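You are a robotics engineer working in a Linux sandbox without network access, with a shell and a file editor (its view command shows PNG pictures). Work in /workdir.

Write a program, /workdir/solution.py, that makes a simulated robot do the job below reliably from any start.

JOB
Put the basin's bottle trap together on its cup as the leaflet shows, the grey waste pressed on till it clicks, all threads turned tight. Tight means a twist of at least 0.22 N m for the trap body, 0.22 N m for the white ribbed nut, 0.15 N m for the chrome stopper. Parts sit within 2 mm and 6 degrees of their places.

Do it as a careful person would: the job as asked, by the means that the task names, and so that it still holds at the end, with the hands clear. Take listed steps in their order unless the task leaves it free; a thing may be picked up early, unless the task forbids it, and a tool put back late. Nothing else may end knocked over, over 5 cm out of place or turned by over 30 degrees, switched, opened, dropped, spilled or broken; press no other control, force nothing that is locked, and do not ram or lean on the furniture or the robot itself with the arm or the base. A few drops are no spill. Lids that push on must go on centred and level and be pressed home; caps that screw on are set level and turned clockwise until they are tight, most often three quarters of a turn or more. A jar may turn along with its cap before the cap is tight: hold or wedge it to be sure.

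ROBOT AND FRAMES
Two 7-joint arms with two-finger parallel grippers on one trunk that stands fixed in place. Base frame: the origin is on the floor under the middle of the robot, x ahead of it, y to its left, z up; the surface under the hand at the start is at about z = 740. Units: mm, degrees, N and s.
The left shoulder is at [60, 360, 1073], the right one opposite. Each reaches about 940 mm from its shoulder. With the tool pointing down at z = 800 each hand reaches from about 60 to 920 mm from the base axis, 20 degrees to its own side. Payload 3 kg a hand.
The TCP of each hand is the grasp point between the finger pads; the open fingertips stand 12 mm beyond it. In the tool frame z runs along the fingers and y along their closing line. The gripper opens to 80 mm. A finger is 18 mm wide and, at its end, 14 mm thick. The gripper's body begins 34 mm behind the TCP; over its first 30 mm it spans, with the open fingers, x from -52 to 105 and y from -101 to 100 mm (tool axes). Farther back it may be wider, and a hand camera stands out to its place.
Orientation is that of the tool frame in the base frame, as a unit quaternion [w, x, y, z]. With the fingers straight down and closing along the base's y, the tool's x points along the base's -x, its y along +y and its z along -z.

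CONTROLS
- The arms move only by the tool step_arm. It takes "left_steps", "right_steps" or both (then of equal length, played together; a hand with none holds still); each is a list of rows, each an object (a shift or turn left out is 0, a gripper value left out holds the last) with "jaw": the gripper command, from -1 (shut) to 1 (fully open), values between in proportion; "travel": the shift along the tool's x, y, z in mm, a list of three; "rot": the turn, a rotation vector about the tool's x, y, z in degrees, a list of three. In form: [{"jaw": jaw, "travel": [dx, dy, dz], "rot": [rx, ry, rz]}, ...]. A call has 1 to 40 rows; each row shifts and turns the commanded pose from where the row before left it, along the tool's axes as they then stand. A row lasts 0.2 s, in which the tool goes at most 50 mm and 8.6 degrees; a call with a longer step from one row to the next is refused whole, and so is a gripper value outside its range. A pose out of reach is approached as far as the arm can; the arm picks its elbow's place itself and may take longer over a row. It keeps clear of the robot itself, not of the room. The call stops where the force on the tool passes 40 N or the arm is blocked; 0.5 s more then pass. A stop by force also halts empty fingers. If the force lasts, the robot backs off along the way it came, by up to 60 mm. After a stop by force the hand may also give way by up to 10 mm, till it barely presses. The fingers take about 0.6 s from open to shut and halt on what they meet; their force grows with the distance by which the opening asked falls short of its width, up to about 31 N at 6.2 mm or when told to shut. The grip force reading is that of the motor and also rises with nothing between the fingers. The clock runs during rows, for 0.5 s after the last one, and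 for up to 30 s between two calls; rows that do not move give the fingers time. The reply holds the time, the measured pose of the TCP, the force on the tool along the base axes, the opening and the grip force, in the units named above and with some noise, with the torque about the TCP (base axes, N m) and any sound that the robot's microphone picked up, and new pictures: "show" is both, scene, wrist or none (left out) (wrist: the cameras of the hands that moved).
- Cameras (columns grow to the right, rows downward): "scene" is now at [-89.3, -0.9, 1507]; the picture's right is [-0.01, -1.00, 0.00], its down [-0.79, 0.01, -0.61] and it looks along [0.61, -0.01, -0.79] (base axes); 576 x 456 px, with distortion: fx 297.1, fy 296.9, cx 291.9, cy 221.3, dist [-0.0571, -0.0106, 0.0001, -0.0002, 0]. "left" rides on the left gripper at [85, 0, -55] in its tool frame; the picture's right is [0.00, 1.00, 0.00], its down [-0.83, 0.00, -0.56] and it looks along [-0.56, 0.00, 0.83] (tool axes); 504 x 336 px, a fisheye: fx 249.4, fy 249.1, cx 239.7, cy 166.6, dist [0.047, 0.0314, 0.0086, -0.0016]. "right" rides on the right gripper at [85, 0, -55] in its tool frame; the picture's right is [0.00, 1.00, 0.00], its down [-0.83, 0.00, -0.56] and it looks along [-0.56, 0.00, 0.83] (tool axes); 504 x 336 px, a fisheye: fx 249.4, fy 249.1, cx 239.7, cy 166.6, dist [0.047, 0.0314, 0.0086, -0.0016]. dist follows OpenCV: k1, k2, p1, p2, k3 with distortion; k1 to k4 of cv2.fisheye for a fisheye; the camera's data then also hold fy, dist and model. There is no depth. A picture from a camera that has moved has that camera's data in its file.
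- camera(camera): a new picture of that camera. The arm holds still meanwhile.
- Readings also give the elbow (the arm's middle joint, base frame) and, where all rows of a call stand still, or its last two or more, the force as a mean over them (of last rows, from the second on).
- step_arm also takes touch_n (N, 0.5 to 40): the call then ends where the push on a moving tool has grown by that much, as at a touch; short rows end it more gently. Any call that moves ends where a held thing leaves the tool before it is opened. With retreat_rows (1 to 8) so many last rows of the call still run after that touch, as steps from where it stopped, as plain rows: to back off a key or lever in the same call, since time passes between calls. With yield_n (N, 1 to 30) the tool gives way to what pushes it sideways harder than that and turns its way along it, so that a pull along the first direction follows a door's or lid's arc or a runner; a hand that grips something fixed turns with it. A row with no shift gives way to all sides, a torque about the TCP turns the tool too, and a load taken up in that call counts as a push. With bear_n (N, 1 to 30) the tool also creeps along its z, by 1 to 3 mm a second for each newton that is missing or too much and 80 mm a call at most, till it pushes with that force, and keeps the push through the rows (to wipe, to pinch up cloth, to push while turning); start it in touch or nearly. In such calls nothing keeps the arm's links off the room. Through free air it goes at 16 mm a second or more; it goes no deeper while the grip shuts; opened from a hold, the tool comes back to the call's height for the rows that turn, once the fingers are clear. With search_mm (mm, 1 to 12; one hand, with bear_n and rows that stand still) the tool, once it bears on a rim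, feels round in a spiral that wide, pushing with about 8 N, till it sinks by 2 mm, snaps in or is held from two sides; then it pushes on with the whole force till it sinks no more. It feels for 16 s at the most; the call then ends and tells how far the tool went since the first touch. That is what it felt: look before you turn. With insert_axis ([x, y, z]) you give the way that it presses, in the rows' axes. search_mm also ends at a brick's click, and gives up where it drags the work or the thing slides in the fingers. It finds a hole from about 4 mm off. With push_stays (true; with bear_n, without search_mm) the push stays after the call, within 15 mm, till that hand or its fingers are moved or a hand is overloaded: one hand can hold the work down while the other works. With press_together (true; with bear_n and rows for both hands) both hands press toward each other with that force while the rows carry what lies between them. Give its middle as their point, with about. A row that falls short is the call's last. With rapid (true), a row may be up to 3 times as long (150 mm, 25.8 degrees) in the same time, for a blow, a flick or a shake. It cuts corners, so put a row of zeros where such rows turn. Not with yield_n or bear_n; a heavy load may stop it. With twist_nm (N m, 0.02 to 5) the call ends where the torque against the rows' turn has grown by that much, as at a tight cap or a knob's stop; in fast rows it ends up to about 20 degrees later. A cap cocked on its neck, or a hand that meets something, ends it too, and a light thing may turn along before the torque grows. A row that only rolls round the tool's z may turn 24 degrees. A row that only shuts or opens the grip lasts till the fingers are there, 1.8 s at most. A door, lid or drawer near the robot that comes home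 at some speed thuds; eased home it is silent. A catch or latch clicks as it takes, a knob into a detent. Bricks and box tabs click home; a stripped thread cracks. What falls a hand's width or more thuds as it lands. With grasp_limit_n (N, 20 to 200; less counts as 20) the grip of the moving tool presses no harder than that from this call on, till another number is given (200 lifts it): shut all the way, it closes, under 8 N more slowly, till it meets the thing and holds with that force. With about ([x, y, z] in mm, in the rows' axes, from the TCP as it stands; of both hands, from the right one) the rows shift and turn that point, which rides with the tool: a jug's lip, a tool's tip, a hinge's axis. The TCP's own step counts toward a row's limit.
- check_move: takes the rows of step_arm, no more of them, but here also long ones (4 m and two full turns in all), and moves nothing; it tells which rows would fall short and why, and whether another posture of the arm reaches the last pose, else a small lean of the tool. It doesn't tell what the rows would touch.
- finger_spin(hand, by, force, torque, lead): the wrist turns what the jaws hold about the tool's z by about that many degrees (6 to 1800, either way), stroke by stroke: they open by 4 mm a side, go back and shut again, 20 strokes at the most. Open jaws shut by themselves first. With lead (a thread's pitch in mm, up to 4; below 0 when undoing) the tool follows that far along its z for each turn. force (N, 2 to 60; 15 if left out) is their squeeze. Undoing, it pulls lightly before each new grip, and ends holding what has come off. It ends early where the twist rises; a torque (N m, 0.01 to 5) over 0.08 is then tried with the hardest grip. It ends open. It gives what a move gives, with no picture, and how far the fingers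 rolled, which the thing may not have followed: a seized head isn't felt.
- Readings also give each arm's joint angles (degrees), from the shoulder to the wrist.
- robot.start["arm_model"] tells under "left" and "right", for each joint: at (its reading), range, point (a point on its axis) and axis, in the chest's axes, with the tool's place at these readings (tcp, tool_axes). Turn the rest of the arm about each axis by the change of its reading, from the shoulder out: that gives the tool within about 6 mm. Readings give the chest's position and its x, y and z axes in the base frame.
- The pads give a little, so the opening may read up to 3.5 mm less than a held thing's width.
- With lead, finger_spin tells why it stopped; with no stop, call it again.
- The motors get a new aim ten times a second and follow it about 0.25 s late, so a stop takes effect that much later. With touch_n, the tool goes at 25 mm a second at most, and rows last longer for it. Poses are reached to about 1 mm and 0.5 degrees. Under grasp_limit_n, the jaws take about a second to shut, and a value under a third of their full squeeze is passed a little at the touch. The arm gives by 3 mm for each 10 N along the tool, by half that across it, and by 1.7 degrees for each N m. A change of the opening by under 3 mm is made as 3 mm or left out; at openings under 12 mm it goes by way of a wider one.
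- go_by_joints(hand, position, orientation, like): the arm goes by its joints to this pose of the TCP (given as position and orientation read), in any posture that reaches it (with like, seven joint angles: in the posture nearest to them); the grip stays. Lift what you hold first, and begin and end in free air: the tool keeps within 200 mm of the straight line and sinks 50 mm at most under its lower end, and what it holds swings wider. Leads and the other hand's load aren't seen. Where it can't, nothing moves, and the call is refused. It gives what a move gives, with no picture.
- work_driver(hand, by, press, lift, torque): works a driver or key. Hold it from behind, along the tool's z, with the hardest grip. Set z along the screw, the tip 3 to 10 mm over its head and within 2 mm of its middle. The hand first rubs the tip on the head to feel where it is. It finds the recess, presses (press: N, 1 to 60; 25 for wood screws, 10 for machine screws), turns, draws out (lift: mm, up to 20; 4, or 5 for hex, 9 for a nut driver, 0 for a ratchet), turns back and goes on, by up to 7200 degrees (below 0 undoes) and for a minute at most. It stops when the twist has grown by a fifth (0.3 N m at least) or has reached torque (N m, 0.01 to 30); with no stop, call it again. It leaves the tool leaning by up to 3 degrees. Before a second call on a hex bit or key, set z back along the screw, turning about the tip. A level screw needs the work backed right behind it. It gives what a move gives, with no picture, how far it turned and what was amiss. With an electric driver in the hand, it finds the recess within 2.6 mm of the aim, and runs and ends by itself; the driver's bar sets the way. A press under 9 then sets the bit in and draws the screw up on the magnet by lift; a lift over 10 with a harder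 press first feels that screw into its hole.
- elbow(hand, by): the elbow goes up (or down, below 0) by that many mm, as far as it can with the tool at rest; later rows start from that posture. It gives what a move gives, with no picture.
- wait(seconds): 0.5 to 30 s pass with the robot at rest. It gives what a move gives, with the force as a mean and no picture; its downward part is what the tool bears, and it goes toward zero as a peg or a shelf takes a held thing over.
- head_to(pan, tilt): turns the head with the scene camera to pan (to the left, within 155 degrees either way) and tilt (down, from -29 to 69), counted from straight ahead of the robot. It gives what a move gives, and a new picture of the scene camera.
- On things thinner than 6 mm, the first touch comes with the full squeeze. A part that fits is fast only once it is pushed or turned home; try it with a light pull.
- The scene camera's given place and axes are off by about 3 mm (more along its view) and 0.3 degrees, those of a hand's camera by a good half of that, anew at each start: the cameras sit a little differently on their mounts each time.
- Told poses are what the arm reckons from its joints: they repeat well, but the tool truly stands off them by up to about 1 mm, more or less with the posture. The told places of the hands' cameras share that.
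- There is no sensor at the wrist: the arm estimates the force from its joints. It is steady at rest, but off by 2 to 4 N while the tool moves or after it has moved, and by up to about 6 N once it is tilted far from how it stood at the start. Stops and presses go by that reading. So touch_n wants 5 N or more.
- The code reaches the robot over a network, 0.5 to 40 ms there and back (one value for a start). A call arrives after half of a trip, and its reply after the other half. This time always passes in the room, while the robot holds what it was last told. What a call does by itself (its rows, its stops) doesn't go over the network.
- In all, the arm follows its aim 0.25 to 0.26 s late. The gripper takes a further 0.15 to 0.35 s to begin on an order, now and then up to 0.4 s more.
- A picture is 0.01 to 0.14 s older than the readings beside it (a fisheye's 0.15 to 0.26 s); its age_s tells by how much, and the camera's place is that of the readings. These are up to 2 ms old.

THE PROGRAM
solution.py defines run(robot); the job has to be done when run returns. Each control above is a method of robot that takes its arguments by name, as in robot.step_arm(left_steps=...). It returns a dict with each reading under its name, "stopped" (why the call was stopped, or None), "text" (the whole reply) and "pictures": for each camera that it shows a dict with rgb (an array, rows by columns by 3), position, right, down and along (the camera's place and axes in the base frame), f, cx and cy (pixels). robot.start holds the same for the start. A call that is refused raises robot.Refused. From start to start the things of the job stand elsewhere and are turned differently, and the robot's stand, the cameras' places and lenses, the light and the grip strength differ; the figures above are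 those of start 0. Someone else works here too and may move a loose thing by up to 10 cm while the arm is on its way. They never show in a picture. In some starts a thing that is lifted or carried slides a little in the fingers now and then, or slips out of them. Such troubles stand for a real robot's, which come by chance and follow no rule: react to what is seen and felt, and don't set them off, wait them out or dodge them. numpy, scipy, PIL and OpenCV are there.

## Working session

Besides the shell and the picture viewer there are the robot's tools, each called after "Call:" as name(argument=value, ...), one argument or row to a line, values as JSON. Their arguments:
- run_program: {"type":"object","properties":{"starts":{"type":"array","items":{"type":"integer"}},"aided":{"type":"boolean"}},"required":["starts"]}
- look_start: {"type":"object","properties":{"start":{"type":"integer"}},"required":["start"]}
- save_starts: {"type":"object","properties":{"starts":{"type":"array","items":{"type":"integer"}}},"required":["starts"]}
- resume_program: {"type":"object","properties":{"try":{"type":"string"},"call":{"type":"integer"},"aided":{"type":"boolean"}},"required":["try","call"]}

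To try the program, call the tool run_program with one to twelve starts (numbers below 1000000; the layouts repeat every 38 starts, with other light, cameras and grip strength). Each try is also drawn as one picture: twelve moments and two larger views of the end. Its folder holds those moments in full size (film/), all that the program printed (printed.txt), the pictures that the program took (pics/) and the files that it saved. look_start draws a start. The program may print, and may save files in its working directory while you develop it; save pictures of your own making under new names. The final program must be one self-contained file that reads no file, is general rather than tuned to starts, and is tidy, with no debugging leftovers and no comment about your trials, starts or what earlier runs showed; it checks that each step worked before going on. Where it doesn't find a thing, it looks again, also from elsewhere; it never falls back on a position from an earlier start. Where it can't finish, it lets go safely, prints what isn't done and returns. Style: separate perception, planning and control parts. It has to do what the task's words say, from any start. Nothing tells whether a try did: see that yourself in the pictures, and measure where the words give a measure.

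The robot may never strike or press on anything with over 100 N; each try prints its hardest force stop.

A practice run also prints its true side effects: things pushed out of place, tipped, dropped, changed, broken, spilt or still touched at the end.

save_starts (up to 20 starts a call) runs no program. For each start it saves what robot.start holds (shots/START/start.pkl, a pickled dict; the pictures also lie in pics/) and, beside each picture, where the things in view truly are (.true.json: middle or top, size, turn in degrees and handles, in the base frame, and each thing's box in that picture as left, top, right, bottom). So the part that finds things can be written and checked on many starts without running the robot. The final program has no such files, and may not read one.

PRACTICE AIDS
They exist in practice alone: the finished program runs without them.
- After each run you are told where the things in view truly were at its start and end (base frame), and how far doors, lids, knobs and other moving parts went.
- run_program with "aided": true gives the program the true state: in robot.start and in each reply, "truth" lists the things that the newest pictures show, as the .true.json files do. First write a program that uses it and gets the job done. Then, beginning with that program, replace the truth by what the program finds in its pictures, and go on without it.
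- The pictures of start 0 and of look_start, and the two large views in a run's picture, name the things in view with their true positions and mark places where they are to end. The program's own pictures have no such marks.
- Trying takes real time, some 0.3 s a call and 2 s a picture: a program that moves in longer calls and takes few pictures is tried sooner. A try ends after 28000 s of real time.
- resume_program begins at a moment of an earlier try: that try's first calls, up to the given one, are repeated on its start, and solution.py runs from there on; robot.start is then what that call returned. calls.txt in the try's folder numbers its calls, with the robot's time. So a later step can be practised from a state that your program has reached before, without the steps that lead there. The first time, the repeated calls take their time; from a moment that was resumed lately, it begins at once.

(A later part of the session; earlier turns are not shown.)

```bash
cd /workdir && ls && ls dev runs && cat dev/lib1.py && cat dev/kin0.py && cat dev/e18.py
```

```text
dev
pics
runs
shots
solution.py
start0
tab.py
tab2.py
v.png
v2.png
v3.png
dev:
crop.py
e1.py
e10.py
e11.py
e12.py
e13.py
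e14.py
e15.py
e16.py
e17.py
e18.py
e2.py
e3.py
e4.py
e5.py
e6.py
e7.py
e8.py
e9.py
kin0.py
lib0.py
lib1.py
measure.py
mont.py
vis0.py

runs:
002_start1
004_start0
005_start0
006_start0
007_start0
008_start0
009_start0
010_start0
011_start0
012_start0
013_start0
014_start0
015_start0
016_start0
017_start0
018_start0
019_start0
020_start0
021_start0
022_start0
023_start0
024_start0
import numpy as np, cv2, pickle, json
from scipy.spatial.transform import Rotation as Rot
def q2R(q): return Rot.from_quat([q[1],q[2],q[3],q[0]]).as_matrix()
def R2q(R):
    x,y,z,w=Rot.from_matrix(R).as_quat(); return [float(w),float(x),float(y),float(z)]
DOWN=np.diag([-1.,1.,-1.])
def Rz(a): return Rot.from_euler('z',a,degrees=True).as_matrix()
def Ry(a): return Rot.from_euler('y',a,degrees=True).as_matrix()
def Rx(a): return Rot.from_euler('x',a,degrees=True).as_matrix()
A=lambda *v: np.array(v,float)
class Bot:
    def __init__(s,robot):
        s.r=robot; s.last={}; s.n=0; s.truth={}; s.up(robot.start); s.cmd={}
        if 'left_position' not in s.last: s.up(robot.wait(seconds=0.5))
        for h in('left','right'): s.sync(h)
    def sync(s,h): s.cmd[h]=s.pose(h)
    def up(s,rep):
        s.last={**s.last,**rep}
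        for t in rep.get('truth') or []: s.truth[t['name']]=t
        return rep
    def pose(s,h): return np.array(s.last[h+'_position'],float),q2R(s.last[h+'_orientation'])
    def rows(s,h,p,R,step=45,astep=8,jaw=None):
        p0,R0=s.cmd[h]
        rv=Rot.from_matrix(R0.T@R).as_rotvec(degrees=True)
        n=int(max(1,np.ceil(np.linalg.norm(p-p0)/step),np.ceil(np.linalg.norm(rv)/astep)))
        rows=[];Rc=R0
        for i in range(n):
            row={'travel':[float(v) for v in Rc.T@(p-p0)/n],'rot':[float(v) for v in rv/n]}
            if jaw is not None: row['jaw']=jaw/40-1
            rows.append(row); Rc=Rc@Rot.from_rotvec(rv/n,degrees=True).as_matrix()
        return rows
    def move(s,h,p,R=None,step=45,astep=8,jaw=None,free=True,**kw):
        p=np.array(p,float); R=s.cmd[h][1] if R is None else R
        rows=s.rows(h,p,R,step,astep,jaw)
        for i in range(0,len(rows),40):
            rep=s.up(s.r.step_arm(**{h+'_steps':rows[i:i+40]},**kw))
            if rep['stopped']: print('STOPPED',rep['stopped']); s.sync(h); return rep
        s.cmd[h]=(p,R)
        e=np.linalg.norm(s.pose(h)[0]-p); ea=np.degrees(Rot.from_matrix(s.pose(h)[1].T@R).magnitude())
        if free and (e>1.5 or ea>1): print('OFF',round(e,1),round(ea,1),s.extra()); s.sync(h)
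        if 'bear_n' in kw: s.sync(h)
        return rep
    def extra(s):
        return ' | '.join(l for l in s.last['text'].split('\n') if not l.startswith(('left_','right_','time','chest','head','truth')))
    def by(s,h,d,**kw): return s.move(h,s.cmd[h][0]+np.array(d,float),None,**kw)
    def raw(s,h,rows,**kw):
        rep=s.up(s.r.step_arm(**{h+'_steps':rows},**kw)); s.sync(h); return rep
    def jaw(s,h,gap,n=1,**kw):
        return s.up(s.r.step_arm(**{h+'_steps':[{'jaw':float(np.clip(gap/40-1,-1,1))}]*n},**kw))
    def snap(s,cam,tag=''):
        rep=s.up(s.r.camera(camera=cam)); pic=rep['pictures'][cam]
        s.n+=1
        name=f'my_{s.n:02d}_{cam}_{tag}'
        cv2.imwrite(name+'.png',pic['rgb'][:,:,::-1])
        pickle.dump({'pic':pic,'truth':rep.get('truth'),'rep':{k:v for k,v in s.last.items() if k not in('pictures','truth')}},open(name+'.pkl','wb'))
        return pic
    def look(s,h,target,dist,yaw=0,pitch=90,tag='',roll=0):
        R=Rz(yaw)@Ry(pitch)@Rx(roll)@Ry(-55.7)@DOWN
        along=R@np.array([-0.5635,0,0.8261])
        p=np.array(target,float)-along*dist-R@np.array([85,0,-55.])
        s.move(h,p,R)
        return s.snap(h,tag)
    def st(s,h,tag=''):
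        l=s.last
        print(tag,h[0],'t',l['time'],l[h+'_position'],'F',l[h+'_ft_force'],'T',l[h+'_ft_torque'],'gap',l[h+'_finger_gap'],l[h+'_grip_force'],s.extra())
    def tr(s,*names):
        for n in names:
            t=[t for k,t in s.truth.items() if n in k][0]; print('   TRUE',n,t['centre'],'yaw',t['yaw'],'tilt',t['tilt'],t['foot_top_z'])
    def c(s,n): return np.array([t for k,t in s.truth.items() if n in k][0]['centre'],float)
class Kin:
    def __init__(s,m,chest_p,chest_R):
        s.at=np.array(m['at']); s.lo,s.hi=np.array(m['range']).T
        s.pt=np.array(m['point'])@chest_R.T+chest_p
        ax=np.array(m['axis'])@chest_R.T; s.ax=ax/np.linalg.norm(ax,axis=1)[:,None]
        s.p0=chest_R@np.array(m['tcp'])+chest_p; s.R0=Rot.from_matrix(chest_R@np.array(m['tool_axes']).T).as_matrix()
        s.K=np.array([np.cross(np.eye(3),a) for a in s.ax]); s.K2=s.K@s.K
    def fk(s,q):
        a=np.radians(q-s.at); n=len(q); R=np.tile(np.eye(3),(n,1,1)); t=np.zeros((n,3)); P=[];W=[]
        for j in range(7):
            P.append(R@s.pt[j]+t); W.append(R@s.ax[j])
            R=R@(np.eye(3)+np.sin(a[:,j,None,None])*s.K[j]+(1-np.cos(a[:,j,None,None]))*s.K2[j])
            t=P[-1]-R@s.pt[j]
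        return R@s.p0+t,R@s.R0,np.stack(P,1),np.stack(W,1)
    def ik(s,p,R,q,it=60):
        q=q.copy(); mid=(s.lo+s.hi)/2; half=(s.hi-s.lo)/2
        for i in range(it):
            pc,Rc,P,W=s.fk(q)
            e=np.concatenate([(p-pc)/300,Rot.from_matrix(R@Rc.transpose(0,2,1)).as_rotvec()],1)
            J=np.concatenate([np.cross(W,pc[:,None]-P)/300,W],2).transpose(0,2,1)
            g=-np.radians(q)*np.array([0,0,.25,0,.05,0,0])-0.5*((q-mid)/half)**7
            if i>it-8: g*=0
            d=g+(J.transpose(0,2,1)@np.linalg.solve(J@J.transpose(0,2,1)+2e-3*np.eye(6),(e-(J@g[...,None])[...,0])[...,None]))[...,0]
            d*=np.minimum(1,0.4/(abs(d).max(1,keepdims=True)+1e-9))
            q=np.clip(q+np.degrees(d),s.lo+3,s.hi-3)
        return q,np.linalg.norm(e,axis=1)*300
def load_kin(h):
    d=pickle.load(open('/workdir/shots/0/start.pkl','rb'))
    return Kin(d['arm_model'][h],np.array(d['chest position']),np.array(d['chest axes']).T)
def goj(b,h,p,R):
    k=load_kin(h); q0=np.array(b.last[h+'_joint angles'])
    seeds=np.array([q0]+[[0,20,0,100,q5,60,q7] for q7 in(-150,-45,60) for q5 in (-60,0,60)],float)
    q,e=k.ik(np.array(p,float),R,seeds)
    cost=e*100+abs(q[:,2])+0.3*abs(q[:,4])+0.3*abs(q[:,6]+45); i=cost.argmin()
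    rep=b.up(b.r.go_by_joints(hand=h,position=[float(v) for v in p],orientation=R2q(R),like=[float(v) for v in q[i]]))
    b.sync(h); print('goj',q[i].round(1),round(e[i],2),'->',b.last[h+'_joint angles'],'err',(b.pose(h)[0]-p).round(1),'t',b.last['time'],rep['stopped'])
def frame(z,xhint):
    z=np.array(z,float); z/=np.linalg.norm(z); y=np.cross(z,xhint); y/=np.linalg.norm(y)
    return np.stack([np.cross(y,z),y,z],1)
def run(robot):
    b=Bot(robot); h='right'; o='left'
    def f(tag,*names):
        l=b.last; ex=b.extra().split('|',1)[1:] ; b.snap(o,tag); T=b.truth
        print(tag,l[h+'_position'],'F',l[h+'_ft_force'],'Tz',l[h+'_ft_torque'][2],'gap',l[h+'_finger_gap'],[e[:30] for e in ex]); b.tr(*names)
    cup=A(542,-2.4,750)
    b.move(h,cup+[0,0,215],jaw=43); 
    b.by(h,[0,0,-20],step=2,touch_n=6); f('touch','gasket')
    for F in (10,20): b.raw(h,[{}]*8,bear_n=F); f('tamp','gasket')
    b.raw(h,[{}]*8,bear_n=1); b.by(h,[0,0,60]); f('open','gasket','waste')
    cup[:2]=b.c('waste')[:2]
    p=A(579,98,0); b.by(o,[0,150,50])
    b.move(h,p+[0,0,1010],Rz(-60)@DOWN,jaw=68)
    b.move(h,p+[0,0,1010],Rz(-75)@DOWN)
    b.move(h,p+[0,0,767],step=25); b.jaw(h,0,grasp_limit_n=200); b.snap(h,'at'); b.st(h)
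    b.move(h,p+[0,0,1000],step=30); b.move(h,cup+[0,0,250],Rz(0)@DOWN,step=30); b.move(h,cup+[0,0,226],step=6); b.by(o,[0,-120,-50]); f('near','strainer'); b.snap(h,'near')
    b.by(h,[0,0,-30],step=2,touch_n=6); f('touch','strainer')
    b.raw(h,[{}]*10,bear_n=15); f('bear','strainer')
    b.raw(h,[{}]*8,bear_n=1); b.jaw(h,72); b.sync(h); b.by(h,[0,0,60]); f('off','strainer','gasket','waste'); b.snap(h,'off')
    cup[:2]=b.c('waste')[:2]; p=A(529.5,-144,0)
    b.move(h,p+[0,0,1010],Rz(75)@DOWN); b.jaw(h,52); b.move(h,p+[0,0,773],step=25); b.jaw(h,0); b.snap(h,'at'); b.st(h)
    b.move(h,p+[0,0,1010],step=30); b.move(h,cup+[0,0,260],Rz(75)@DOWN,step=30); b.move(h,cup+[0,0,233],step=6); f('near','stopper'); b.snap(h,'near')
    b.by(h,[0,0,-30],step=2,touch_n=6); f('touch','stopper')
    b.raw(h,[{}]*10,bear_n=8); f('bear','stopper')
```

```bash
cd /workdir && cat dev/vis0.py && cat dev/measure.py && cat dev/mont.py && cat dev/crop.py && cat tab.py
```

```text
import numpy as np, cv2, pickle, glob
from scipy.spatial.transform import Rotation as Rot
class View:
    def __init__(s,pic):
        s.rgb=pic['rgb']; s.p=np.array(pic['position'],float)
        s.R=np.stack([pic['right'],pic['down'],pic['along']],1).astype(float)
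        u,_,v=np.linalg.svd(s.R); s.R=u@v
        s.f=np.array([pic['f'],pic.get('fy',pic['f'])]); s.c=np.array([pic['cx'],pic['cy']]); s.k=np.array(pic['dist']); s.fish=pic['model']=='fisheye'
    def project(s,P):
        c=(P-s.p)@s.R; r=np.hypot(c[...,0],c[...,1])+1e-9; k=s.k
        if s.fish:
            t=np.arctan2(r,c[...,2]); t2=t*t; g=t*(1+t2*(k[0]+t2*(k[1]+t2*(k[2]+t2*k[3]))))/r
        else:
            r2=(r/c[...,2])**2; g=(1+r2*(k[0]+r2*k[1]))/c[...,2]
        return c[...,:2]*g[...,None]*s.f+s.c
def load(f):
    d=pickle.load(open(f,'rb')); return View(d['pic'])
def rect(v,c,up,half,res):
    """virtual pinhole looking at c"""
    a=c-v.p; d=np.linalg.norm(a); a/=d
    r=np.cross(a,up); r/=np.linalg.norm(r); dn=np.cross(a,r)
    g=np.arange(-half,half,res)
    P=c+g[None,:,None]*r+g[:,None,None]*dn
    uv=v.project(P).astype(np.float32)
    im=cv2.remap(v.rgb,uv[...,0],uv[...,1],cv2.INTER_CUBIC)
    def pr(Q):
        q=Q-v.p; z=q@a
        return np.stack([(q@r*d/z+half)/res,(q@dn*d/z+half)/res],-1)
    return im,pr
import sys; sys.path.insert(0,'dev')
from vis0 import *
from scipy.optimize import least_squares
def hidden(P,cam,tubes,eps=0.2):
    d=cam-P; out=np.zeros(len(P),bool)
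    a=d[:,0]**2+d[:,1]**2+1e-12; tc=-(P[:,0]*d[:,0]+P[:,1]*d[:,1])/a
    dz=np.where(abs(d[:,2])<1e-9,1e-9,d[:,2])
    for ri,ro,z0,z1 in tubes:
        ta=(z0+eps-P[:,2])/dz; tb=(z1-eps-P[:,2])/dz
        lo=np.maximum(np.minimum(ta,tb),0); hi=np.minimum(np.maximum(ta,tb),1)
        rho=lambda t: np.hypot(P[:,0]+t*d[:,0],P[:,1]+t*d[:,1])
        out|=(lo<hi)&(rho(np.clip(tc,lo,np.maximum(hi,lo)))<ro-eps)&(np.maximum(rho(lo),rho(hi))>(ri+eps if ri>0 else -1))
    return out
def edges(circles,tubes,cam):
    a=np.arange(72)*np.pi/36; P=[];T=[];I=[]
    for i,(r,z) in enumerate(circles):
        P.append(np.stack([r*np.cos(a),r*np.sin(a),z+0*a],1)); T.append(np.stack([-np.sin(a),np.cos(a),0*a],1)); I+= [i]*72
    for i,(ri,ro,z0,z1) in enumerate(tubes):
        d=np.hypot(*cam[:2])
        if d>ro and z1-z0>3:
            for sg in(-1,1):
                ph=np.arctan2(cam[1],cam[0])+sg*np.arccos(ro/d); z=np.arange(z0+1,z1,2.)
                P.append(np.stack([ro*np.cos(ph)+0*z,ro*np.sin(ph)+0*z,z],1)); T.append(np.tile([0,0,1.],(len(z),1))); I+=[100+i]*len(z)
    P=np.vstack(P);T=np.vstack(T);I=np.array(I); v=~hidden(P,cam,tubes)
    return P[v],T[v],I[v]
M={
'cup':dict(base=[539,-2,750],tubes=[(19,26.5,0,38),(19,22,38,52)],circles=[(26.5,0),(26.5,38),(22,38),(22,52),(19,52)]),
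'seal':dict(base=[440,163,758],tubes=[(22.6,27,0,5)],circles=[(27,0),(27,5),(22.6,5),(22.6,0)]),
'gasket':dict(base=[619,-231,758],tubes=[(20,27.5,0,6)],circles=[(27.5,0),(27.5,6),(20,6),(20,0)]),
'pipe':dict(base=[354,48,740],tubes=[(13,15.5,0,92)],circles=[(15.5,0),(15.5,92),(13,92)]),
'washer':dict(base=[464,-305,750],tubes=[(16,20,0,9)],circles=[(20,0),(20,9),(16,9),(16,0)]),
'nut':dict(base=[466,247,750],tubes=[(21,24.5,0,19),(16,24.5,19,22)],circles=[(24.5,0),(24.5,22),(16,22),(21,0)]),
'waste':dict(base=[638,-52,750],tubes=[(0,20,0,24),(15,27.5,24,28),(15,18,28,33),(0,4,24,50)],circles=[(20,0),(27.5,24),(27.5,28),(18,28),(18,33),(15,33),(4,50)]),
'strainer':dict(base=[579,98,750],tubes=[(4.5,14,0,8),(4.5,27,8,12)],circles=[(27,8),(27,10),(4.5,12)]),
'stopper':dict(base=[529,-144,750],tubes=[(0,10,0,14),(0,18.5,14,24)],circles=[(10,0),(18.5,14),(18.5,24)]),
}
if __name__=='__main__':
  rows=[]
  for n in sys.argv[1:]:
    m=M[n]; views=[load(f) for f in sorted(glob.glob(f'runs/006_start0/my*_{n}.pkl'))]
    base=np.array(m['base'],float); ims=[]
    for v in views:
        # per-view 2D shift that best lines the model up, to take camera errors out
        P,T,I=edges(m['circles'],m['tubes'],v.p-base)
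        H=max(t[3] for t in m['tubes']); half=max(36,H*0.6); res=half/230
        im,pr=rect(v,base+[0,0,H/2],np.array([0.01,0,1.]),half,res)
        g=cv2.GaussianBlur(np.sqrt(im.astype(np.float32)),(0,0),2); gx=cv2.Sobel(g,5,1,0);gy=cv2.Sobel(g,5,0,1)
        a=pr(P+base); t=pr(P+base+T*.1)-a; t/=np.linalg.norm(t,axis=1)[:,None]
        best=(0,0,0)
        for dx in range(-20,21):
            for dy in range(-20,21):
                x=np.clip((a[:,0]+dx).round().astype(int),0,459);y=np.clip((a[:,1]+dy).round().astype(int),0,459)
                s=np.sqrt(np.linalg.norm(gx[y,x]*t[:,1:2]-gy[y,x]*t[:,:1],axis=1)).sum()
                if s>best[0]: best=(s,dx,dy)
        im=(255*(im/im.max())**0.7).astype(np.uint8)[:460,:460,::-1].copy()
        for q in a+best[1:]: cv2.circle(im,tuple(q.round().astype(int)),1,(0,255,0),-1)
        cv2.putText(im,'%.1f %.1f'%(best[1]*res,best[2]*res),(3,14),0,0.5,(0,255,255),1)
        ims.append(im)
    rows.append(np.hstack(ims))
  cv2.imwrite('v.png',np.vstack(rows))
import sys,cv2,numpy as np
# mont.py out cols scale rot files...
out,cols,sc,rot=sys.argv[1],int(sys.argv[2]),float(sys.argv[3]),int(sys.argv[4])
ims=[]
for f in sys.argv[5:]:
    im=cv2.imread(f)
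    if rot and 'scene' not in f: im=im[::-1,::-1]
    im=cv2.resize(im,None,fx=sc,fy=sc,interpolation=cv2.INTER_CUBIC)
    cv2.putText(im,f.split('/')[-1][:-4],(3,12),0,0.45,(0,255,255),1)
    ims.append(im)
h=max(i.shape[0] for i in ims);w=max(i.shape[1] for i in ims)
rows=(len(ims)+cols-1)//cols
M=np.zeros((rows*h,cols*w,3),np.uint8)
for k,i in enumerate(ims): M[k//cols*h:k//cols*h+i.shape[0],k%cols*w:k%cols*w+i.shape[1]]=i
cv2.imwrite(out,M)
import sys,cv2,numpy as np
# crop.py out cols half scale files...   (centre crops, turned upright, brightened)
out,cols,half,sc=sys.argv[1],int(sys.argv[2]),int(sys.argv[3]),float(sys.argv[4])
ims=[]
for f in sys.argv[5:]:
    im=cv2.imread(f)[167-half:167+half,240-half:240+half][::-1,::-1]
    im=(255*(im/255.)**0.65).astype(np.uint8)
    im=cv2.resize(im,None,fx=sc,fy=sc,interpolation=cv2.INTER_CUBIC)
    cv2.putText(im,f.split('/')[-1][:-4],(3,12),0,0.45,(0,255,255),1)
    ims.append(im)
h=max(i.shape[0] for i in ims);w=max(i.shape[1] for i in ims)
rows=(len(ims)+cols-1)//cols
M=np.zeros((rows*h,cols*w,3),np.uint8)
for k,i in enumerate(ims): M[k//cols*h:k//cols*h+i.shape[0],k%cols*w:k%cols*w+i.shape[1]]=i
cv2.imwrite(out,M)
import json,pickle,sys,os
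import numpy as np
for s in range(38):
    if not os.path.exists(f'shots/{s}'): continue
    d=pickle.load(open(f'shots/{s}/start.pkl','rb'))
    T={}
    for c in ['scene','left','right']:
        for t in json.load(open(f'shots/{s}/pics/000_{c}.true.json'))['things']:
            T.setdefault(t['name'],t)
    print('== start',s,'L',d['left_position'],'R',d['right_position'],d['head pan, tilt'], d['chest position'])
    for n,t in sorted(T.items()):
        print('   %-18s'%n,t['centre'],t['size'],t['yaw'],t['tilt'],t['foot_top_z'])
```

View /workdir/start0/pics/000_scene.png

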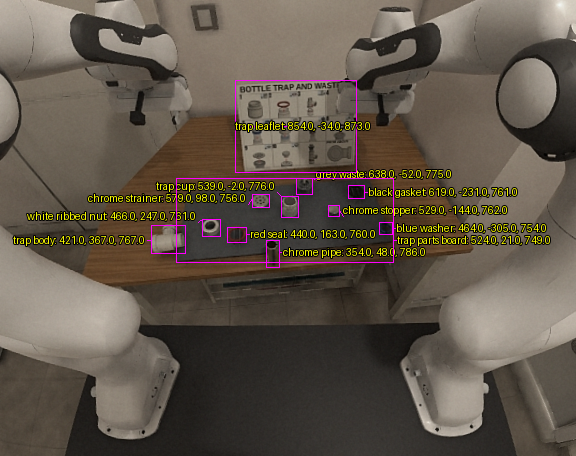

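```bash
cd /workdir && ls runs/006_start0/*.png | head -60; ls runs/024_start0 runs/004_start0 runs/005_start0; tail -30 runs/024_start0/printed.txt; python dev/measure.py waste strainer stopper gasket
```

```text
runs/006_start0/film.png
runs/006_start0/my_01_left_body.png
runs/006_start0/my_02_left_body.png
runs/006_start0/my_03_left_body.png
runs/006_start0/my_04_left_body.png
runs/006_start0/my_05_left_nut.png
runs/006_start0/my_06_left_nut.png
runs/006_start0/my_07_left_nut.png
runs/006_start0/my_08_left_nut.png
runs/006_start0/my_09_left_seal.png
runs/006_start0/my_10_left_seal.png
runs/006_start0/my_11_left_seal.png
runs/006_start0/my_12_left_seal.png
runs/006_start0/my_13_left_strainer.png
runs/006_start0/my_14_left_strainer.png
runs/006_start0/my_15_left_strainer.png
runs/006_start0/my_16_left_strainer.png
runs/006_start0/my_17_left_cup.png
runs/006_start0/my_18_left_cup.png
runs/006_start0/my_19_left_cup.png
runs/006_start0/my_20_left_cup.png
runs/006_start0/my_21_right_pipe.png
runs/006_start0/my_22_right_pipe.png
runs/006_start0/my_23_right_pipe.png
runs/006_start0/my_24_right_pipe.png
runs/006_start0/my_25_right_washer.png
runs/006_start0/my_26_right_washer.png
runs/006_start0/my_27_right_washer.png
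runs/006_start0/my_28_right_washer.png
runs/006_start0/my_29_right_gasket.png
runs/006_start0/my_30_right_gasket.png
runs/006_start0/my_31_right_gasket.png
runs/006_start0/my_32_right_gasket.png
runs/006_start0/my_33_right_stopper.png
runs/006_start0/my_34_right_stopper.png
runs/006_start0/my_35_right_stopper.png
runs/006_start0/my_36_right_stopper.png
runs/006_start0/my_37_right_waste.png
runs/006_start0/my_38_right_waste.png
runs/006_start0/my_39_right_waste.png
runs/006_start0/my_40_right_waste.png
runs/004_start0:
calls.txt
film
film.png
my_01_right_leaf.pkl
my_01_right_leaf.png
pics
printed.txt
solution.py

runs/005_start0:
calls.txt
film
film.png
my_01_right_leaf.pkl
my_01_right_leaf.png
my_02_right_leaf.pkl
my_02_right_leaf.png
my_03_right_leaf.pkl
my_03_right_leaf.png
my_04_right_leaf.pkl
my_04_right_leaf.png
my_05_right_leaf.pkl
my_05_right_leaf.png
my_06_right_leaf.pkl
my_06_right_leaf.png
my_07_right_leaf.pkl
my_07_right_leaf.png
pics
printed.txt
solution.py

runs/024_start0:
calls.txt
film
film.png
my_01_left_touch.pkl
my_01_left_touch.png
my_02_left_tamp.pkl
my_02_left_tamp.png
my_03_left_tamp.pkl
my_03_left_tamp.png
my_04_left_open.pkl
my_04_left_open.png
my_05_right_at.pkl
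my_05_right_at.png
my_06_left_near.pkl
my_06_left_near.png
my_07_right_near.pkl
my_07_right_near.png
my_08_left_touch.pkl
my_08_left_touch.png
my_09_left_bear.pkl
my_09_left_bear.png
my_10_left_off.pkl
my_10_left_off.png
my_11_right_off.pkl
my_11_right_off.png
my_12_right_at.pkl
my_12_right_at.png
my_13_left_near.pkl
my_13_left_near.png
my_14_right_near.pkl
my_14_right_near.png
my_15_left_touch.pkl
my_15_left_touch.png
my_16_left_bear.pkl
my_16_left_bear.png
pics
printed.txt
solution.py
tamp [541.9, -2.4, 955.5] F [0.7, 0.9, 10.7] Tz 0.07 gap 43.6 []
   TRUE gasket [544.0, -2.0, 939.0] yaw -84.0 tilt 3 [935.0, 944.0]
tamp [543.5, -1.5, 955.2] F [-1.4, -0.8, 21.2] Tz 0.07 gap 43.6 []
   TRUE gasket [545.0, -1.0, 939.0] yaw -84.0 tilt 4 [934.0, 944.0]
OFF 1.7 0.1 right joints allow a turn about the tool's z of: [90.0, -270.0]
open [541.3, -2.7, 1014.2] F [0.0, 1.8, -0.9] Tz -0.02 gap 43.3 []
   TRUE gasket [544.0, -2.0, 939.0] yaw -84.0 tilt 4 [934.0, 944.0]
   TRUE waste [542.0, -2.0, 930.0] yaw -109.0 tilt 0 [905.0, 955.0]
OFF 1.6 0.2 left joints allow a turn about the tool's z of: [90.0, -250.0]
STOPPED stopped in row 10 (right hand): the arm was blocked (hand on something outside); the commanded pose is now the measured one
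 r t 433.0 [580.2, 101.8, 775.5] F [1.1, 0.2, -0.1] T [-0.19, 0.11, -0.06] gap 0.0 24.2 taken
near [542.2, -2.2, 975.4] F [1.0, 1.8, -2.0] Tz -0.1 gap 0.0 [' stops so far: 1']
   TRUE strainer [579.0, 98.0, 756.0] yaw 99.0 tilt 0 [750.0, 762.0]
STOPPED stopped in row 6 (right hand): the force on the tool changed by as much as was asked; the commanded pose now lies on the row's line, as far along as the tool got
touch [542.3, -2.3, 967.9] F [-0.4, 1.8, 0.0] Tz -0.01 gap 0.0 [' stops so far: 1 | stopped in ']
   TRUE strainer [579.0, 98.0, 756.0] yaw 99.0 tilt 0 [750.0, 762.0]
bear [543.3, -1.7, 967.6] F [-1.6, -0.7, 15.3] Tz -0.02 gap 0.0 [' stops so far: 1']
   TRUE strainer [579.0, 98.0, 756.0] yaw 99.0 tilt 0 [750.0, 762.0]
off [541.6, -1.8, 1026.3] F [0.1, 0.6, -1.4] Tz -0.05 gap 72.2 [' stops so far: 1']
   TRUE strainer [579.0, 98.0, 756.0] yaw 99.0 tilt 0 [750.0, 762.0]
   TRUE gasket [542.0, -2.0, 938.0] yaw -87.0 tilt 2 [934.0, 943.0]
   TRUE waste [542.0, -1.0, 930.0] yaw -109.0 tilt 0 [905.0, 955.0]
 r t 456.7 [529.4, -145.0, 772.7] F [2.2, 1.1, 1.1] T [-0.2, 0.2, -0.02] gap 35.2 30.8 taken
near [542.3, -1.0, 982.3] F [0.6, 0.0, -2.3] Tz 0.06 gap 35.2 [' stops so far: 1']
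   TRUE stopper [542.0, 0.0, 971.0] yaw 76.0 tilt 0 [959.0, 983.0]
STOPPED stopped in row 7 (right hand): the force on the tool changed by as much as was asked; the commanded pose now lies on the row's line, as far along as the tool got
touch [542.0, -0.8, 974.5] F [0.9, 1.2, -0.1] Tz 0.05 gap 35.2 [' stops so far: 1 | stopped in ']
   TRUE stopper [542.0, 0.0, 964.0] yaw 76.0 tilt 0 [952.0, 976.0]
bear [542.6, -0.2, 974.6] F [0.0, 0.3, 8.2] Tz 0.03 gap 35.2 [' stops so far: 1']
   TRUE stopper [543.0, 0.0, 964.0] yaw 76.0 tilt 0 [951.0, 976.0]
```

View /workdir/v.png

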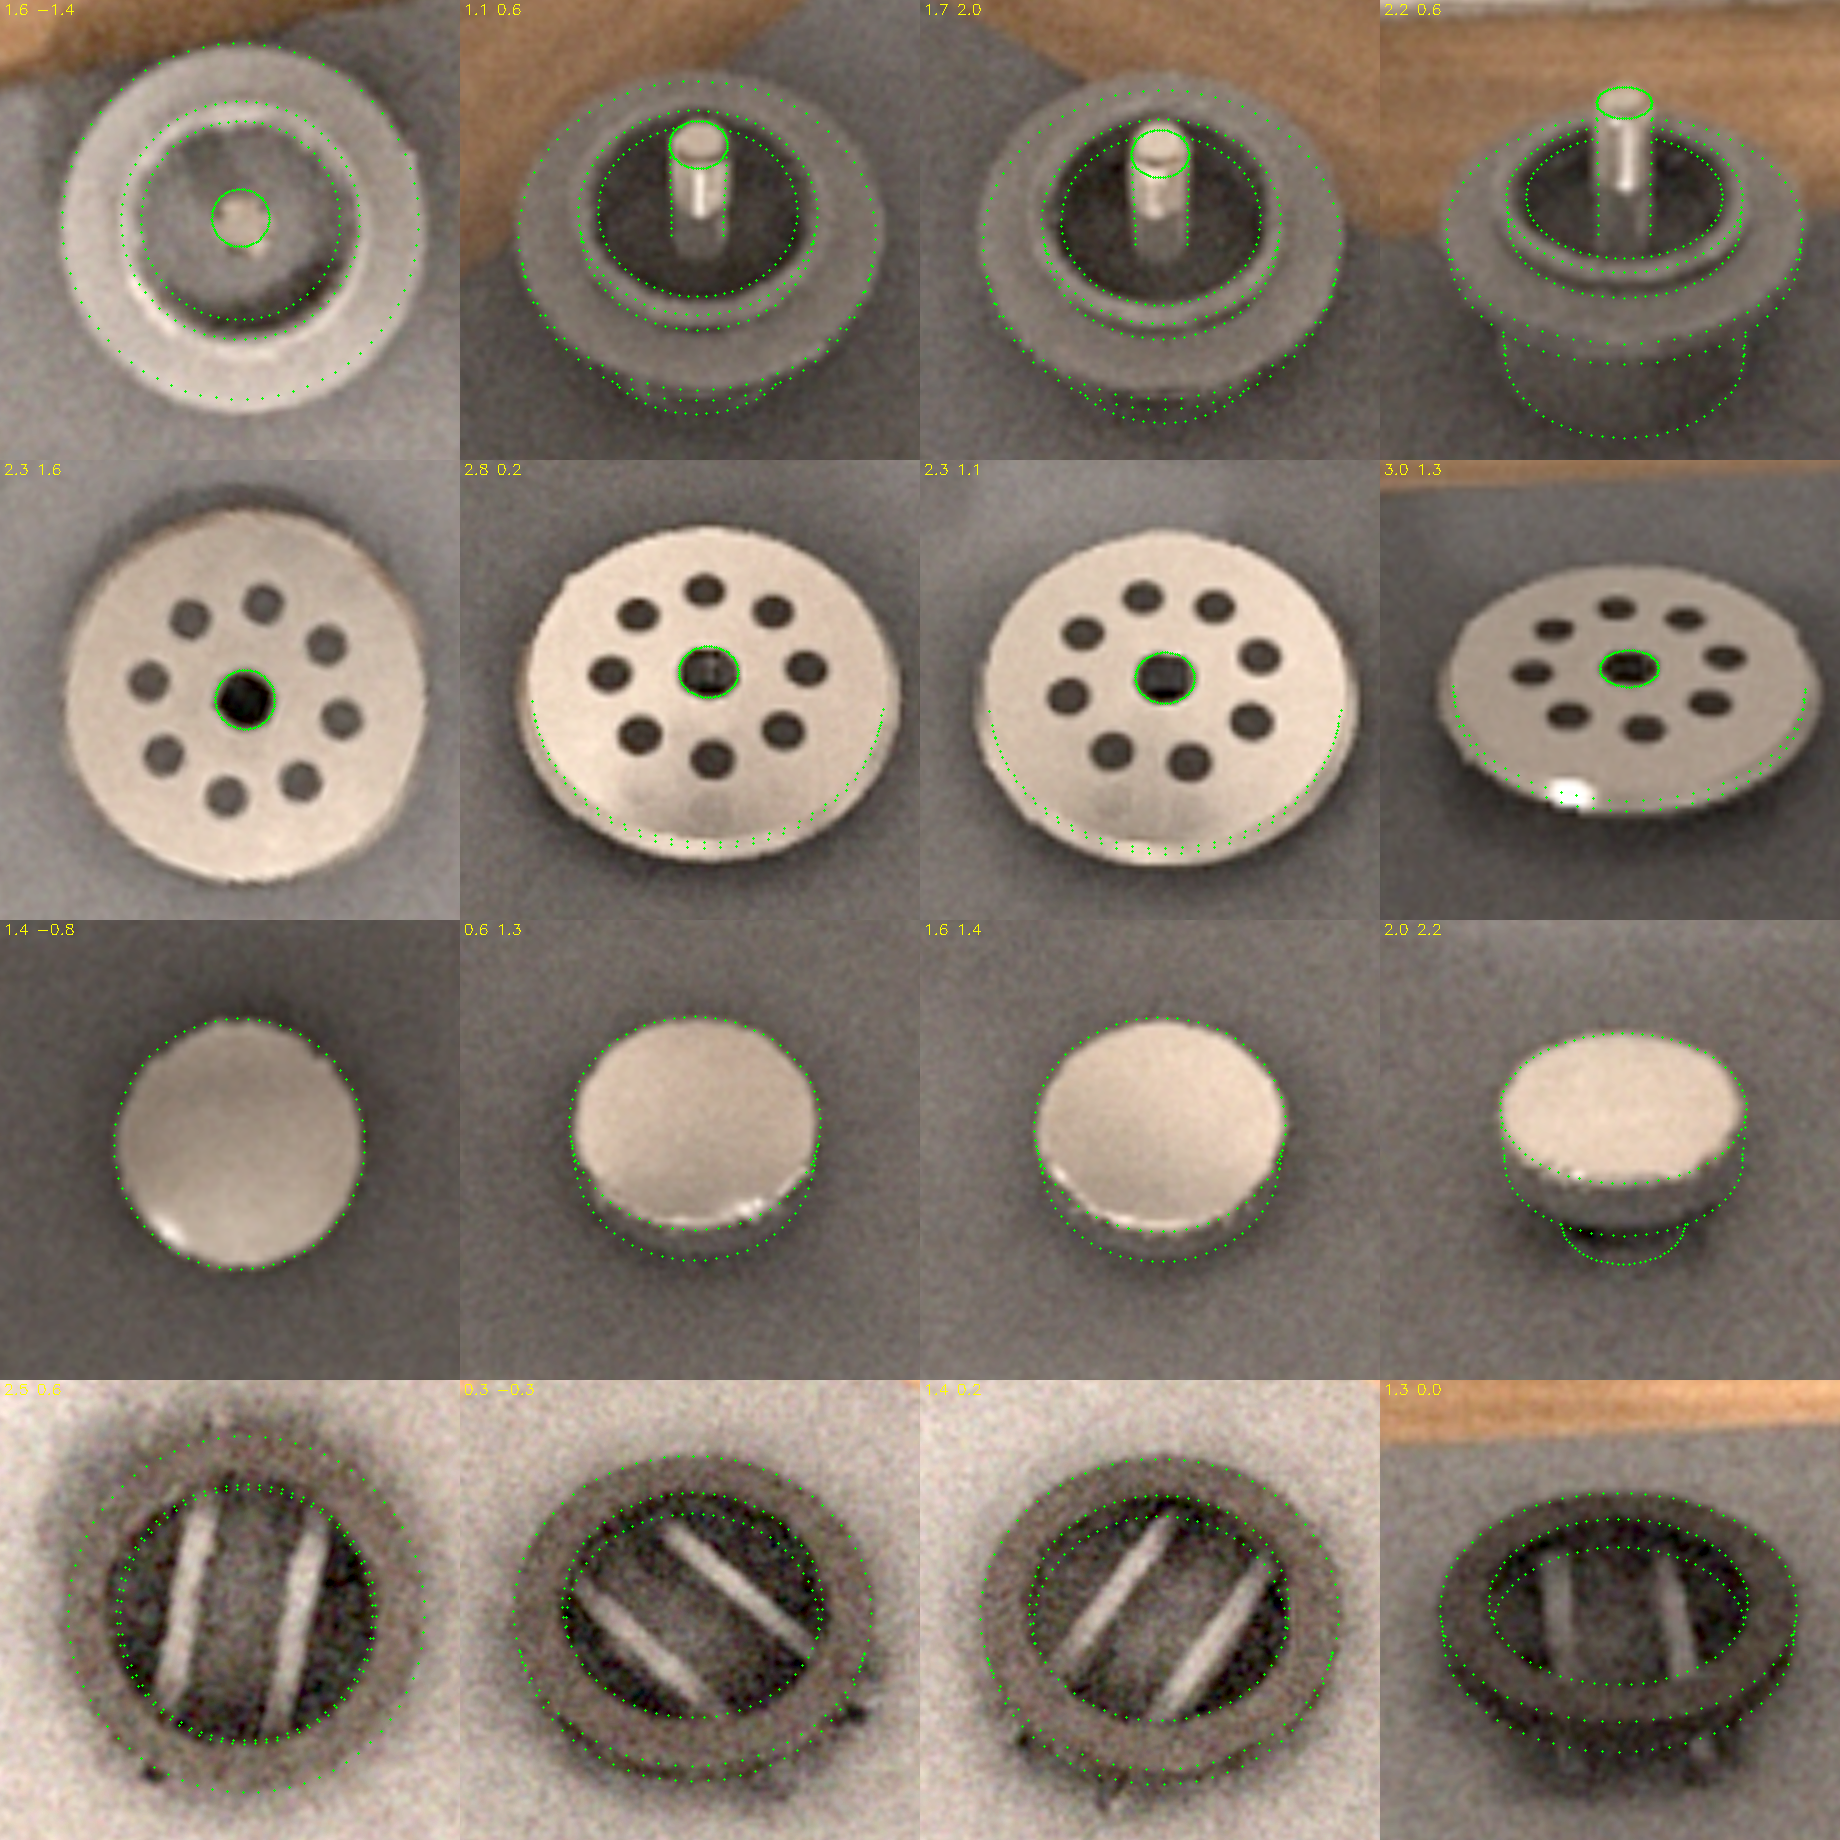

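```bash
cd /workdir && python dev/mont.py v.png 3 1.25 1 runs/005_start0/my_0[2-7]*.png; cat runs/020_start0/calls.txt | tail -50; cat runs/022_start0/calls.txt | tail -45
```

```text
273 298.6 s step_arm
274 300.2 s step_arm
275 303.5 s step_arm
276 303.5 s camera
277 307.0 s step_arm
278 307.0 s camera
279 308.3 s step_arm
280 309.2 s step_arm
281 312.5 s step_arm
282 314.1 s step_arm
283 317.4 s step_arm
284 317.4 s camera
285 320.8 s step_arm
286 322.1 s step_arm
287 323.0 s step_arm
288 324.9 s step_arm
289 325.6 s step_arm
290 327.3 s step_arm
291 329.4 s step_arm
292 330.7 s step_arm
293 332.0 s step_arm
294 333.3 s step_arm
295 333.3 s camera
296 335.4 s step_arm
297 336.6 s step_arm
298 337.7 s step_arm
299 337.7 s camera
300 340.0 s step_arm
301 342.1 s step_arm
302 344.4 s step_arm
303 346.1 s step_arm
304 346.1 s camera
305 348.3 s step_arm
306 349.6 s step_arm
307 351.4 s step_arm
308 351.4 s camera
309 351.4 s camera
310 354.7 s step_arm
311 354.7 s camera
312 357.3 s step_arm
313 357.3 s camera
314 359.8 s step_arm
315 359.8 s camera
316 362.3 s step_arm
317 362.3 s camera
318 364.4 s step_arm
319 365.4 s step_arm
320 366.3 s step_arm
321 366.3 s camera
322 366.3 s camera
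318 364.4 s step_arm
319 365.4 s step_arm
320 366.3 s step_arm
321 368.2 s step_arm
322 369.3 s step_arm
323 370.8 s step_arm
324 370.8 s camera
325 373.1 s step_arm
326 377.4 s go_by_joints
327 378.7 s step_arm
328 380.2 s step_arm
329 381.9 s step_arm
330 383.3 s step_arm
331 383.3 s camera
332 384.4 s step_arm
333 385.2 s step_arm
334 387.6 s step_arm
335 388.9 s step_arm
336 388.9 s camera
337 389.8 s step_arm
338 390.5 s step_arm
339 392.4 s step_arm
340 393.7 s step_arm
341 393.7 s camera
342 394.9 s step_arm
343 395.6 s step_arm
344 397.5 s step_arm
345 398.8 s step_arm
346 398.8 s camera
347 402.1 s step_arm
348 402.1 s camera
349 405.4 s step_arm
350 407.9 s step_arm
351 407.9 s camera
352 407.9 s camera
353 409.1 s step_arm
354 409.1 s camera
355 410.2 s step_arm
356 410.2 s camera
357 411.3 s step_arm
358 411.3 s camera
359 412.9 s step_arm
360 412.9 s camera
361 413.6 s step_arm
362 413.6 s camera
```

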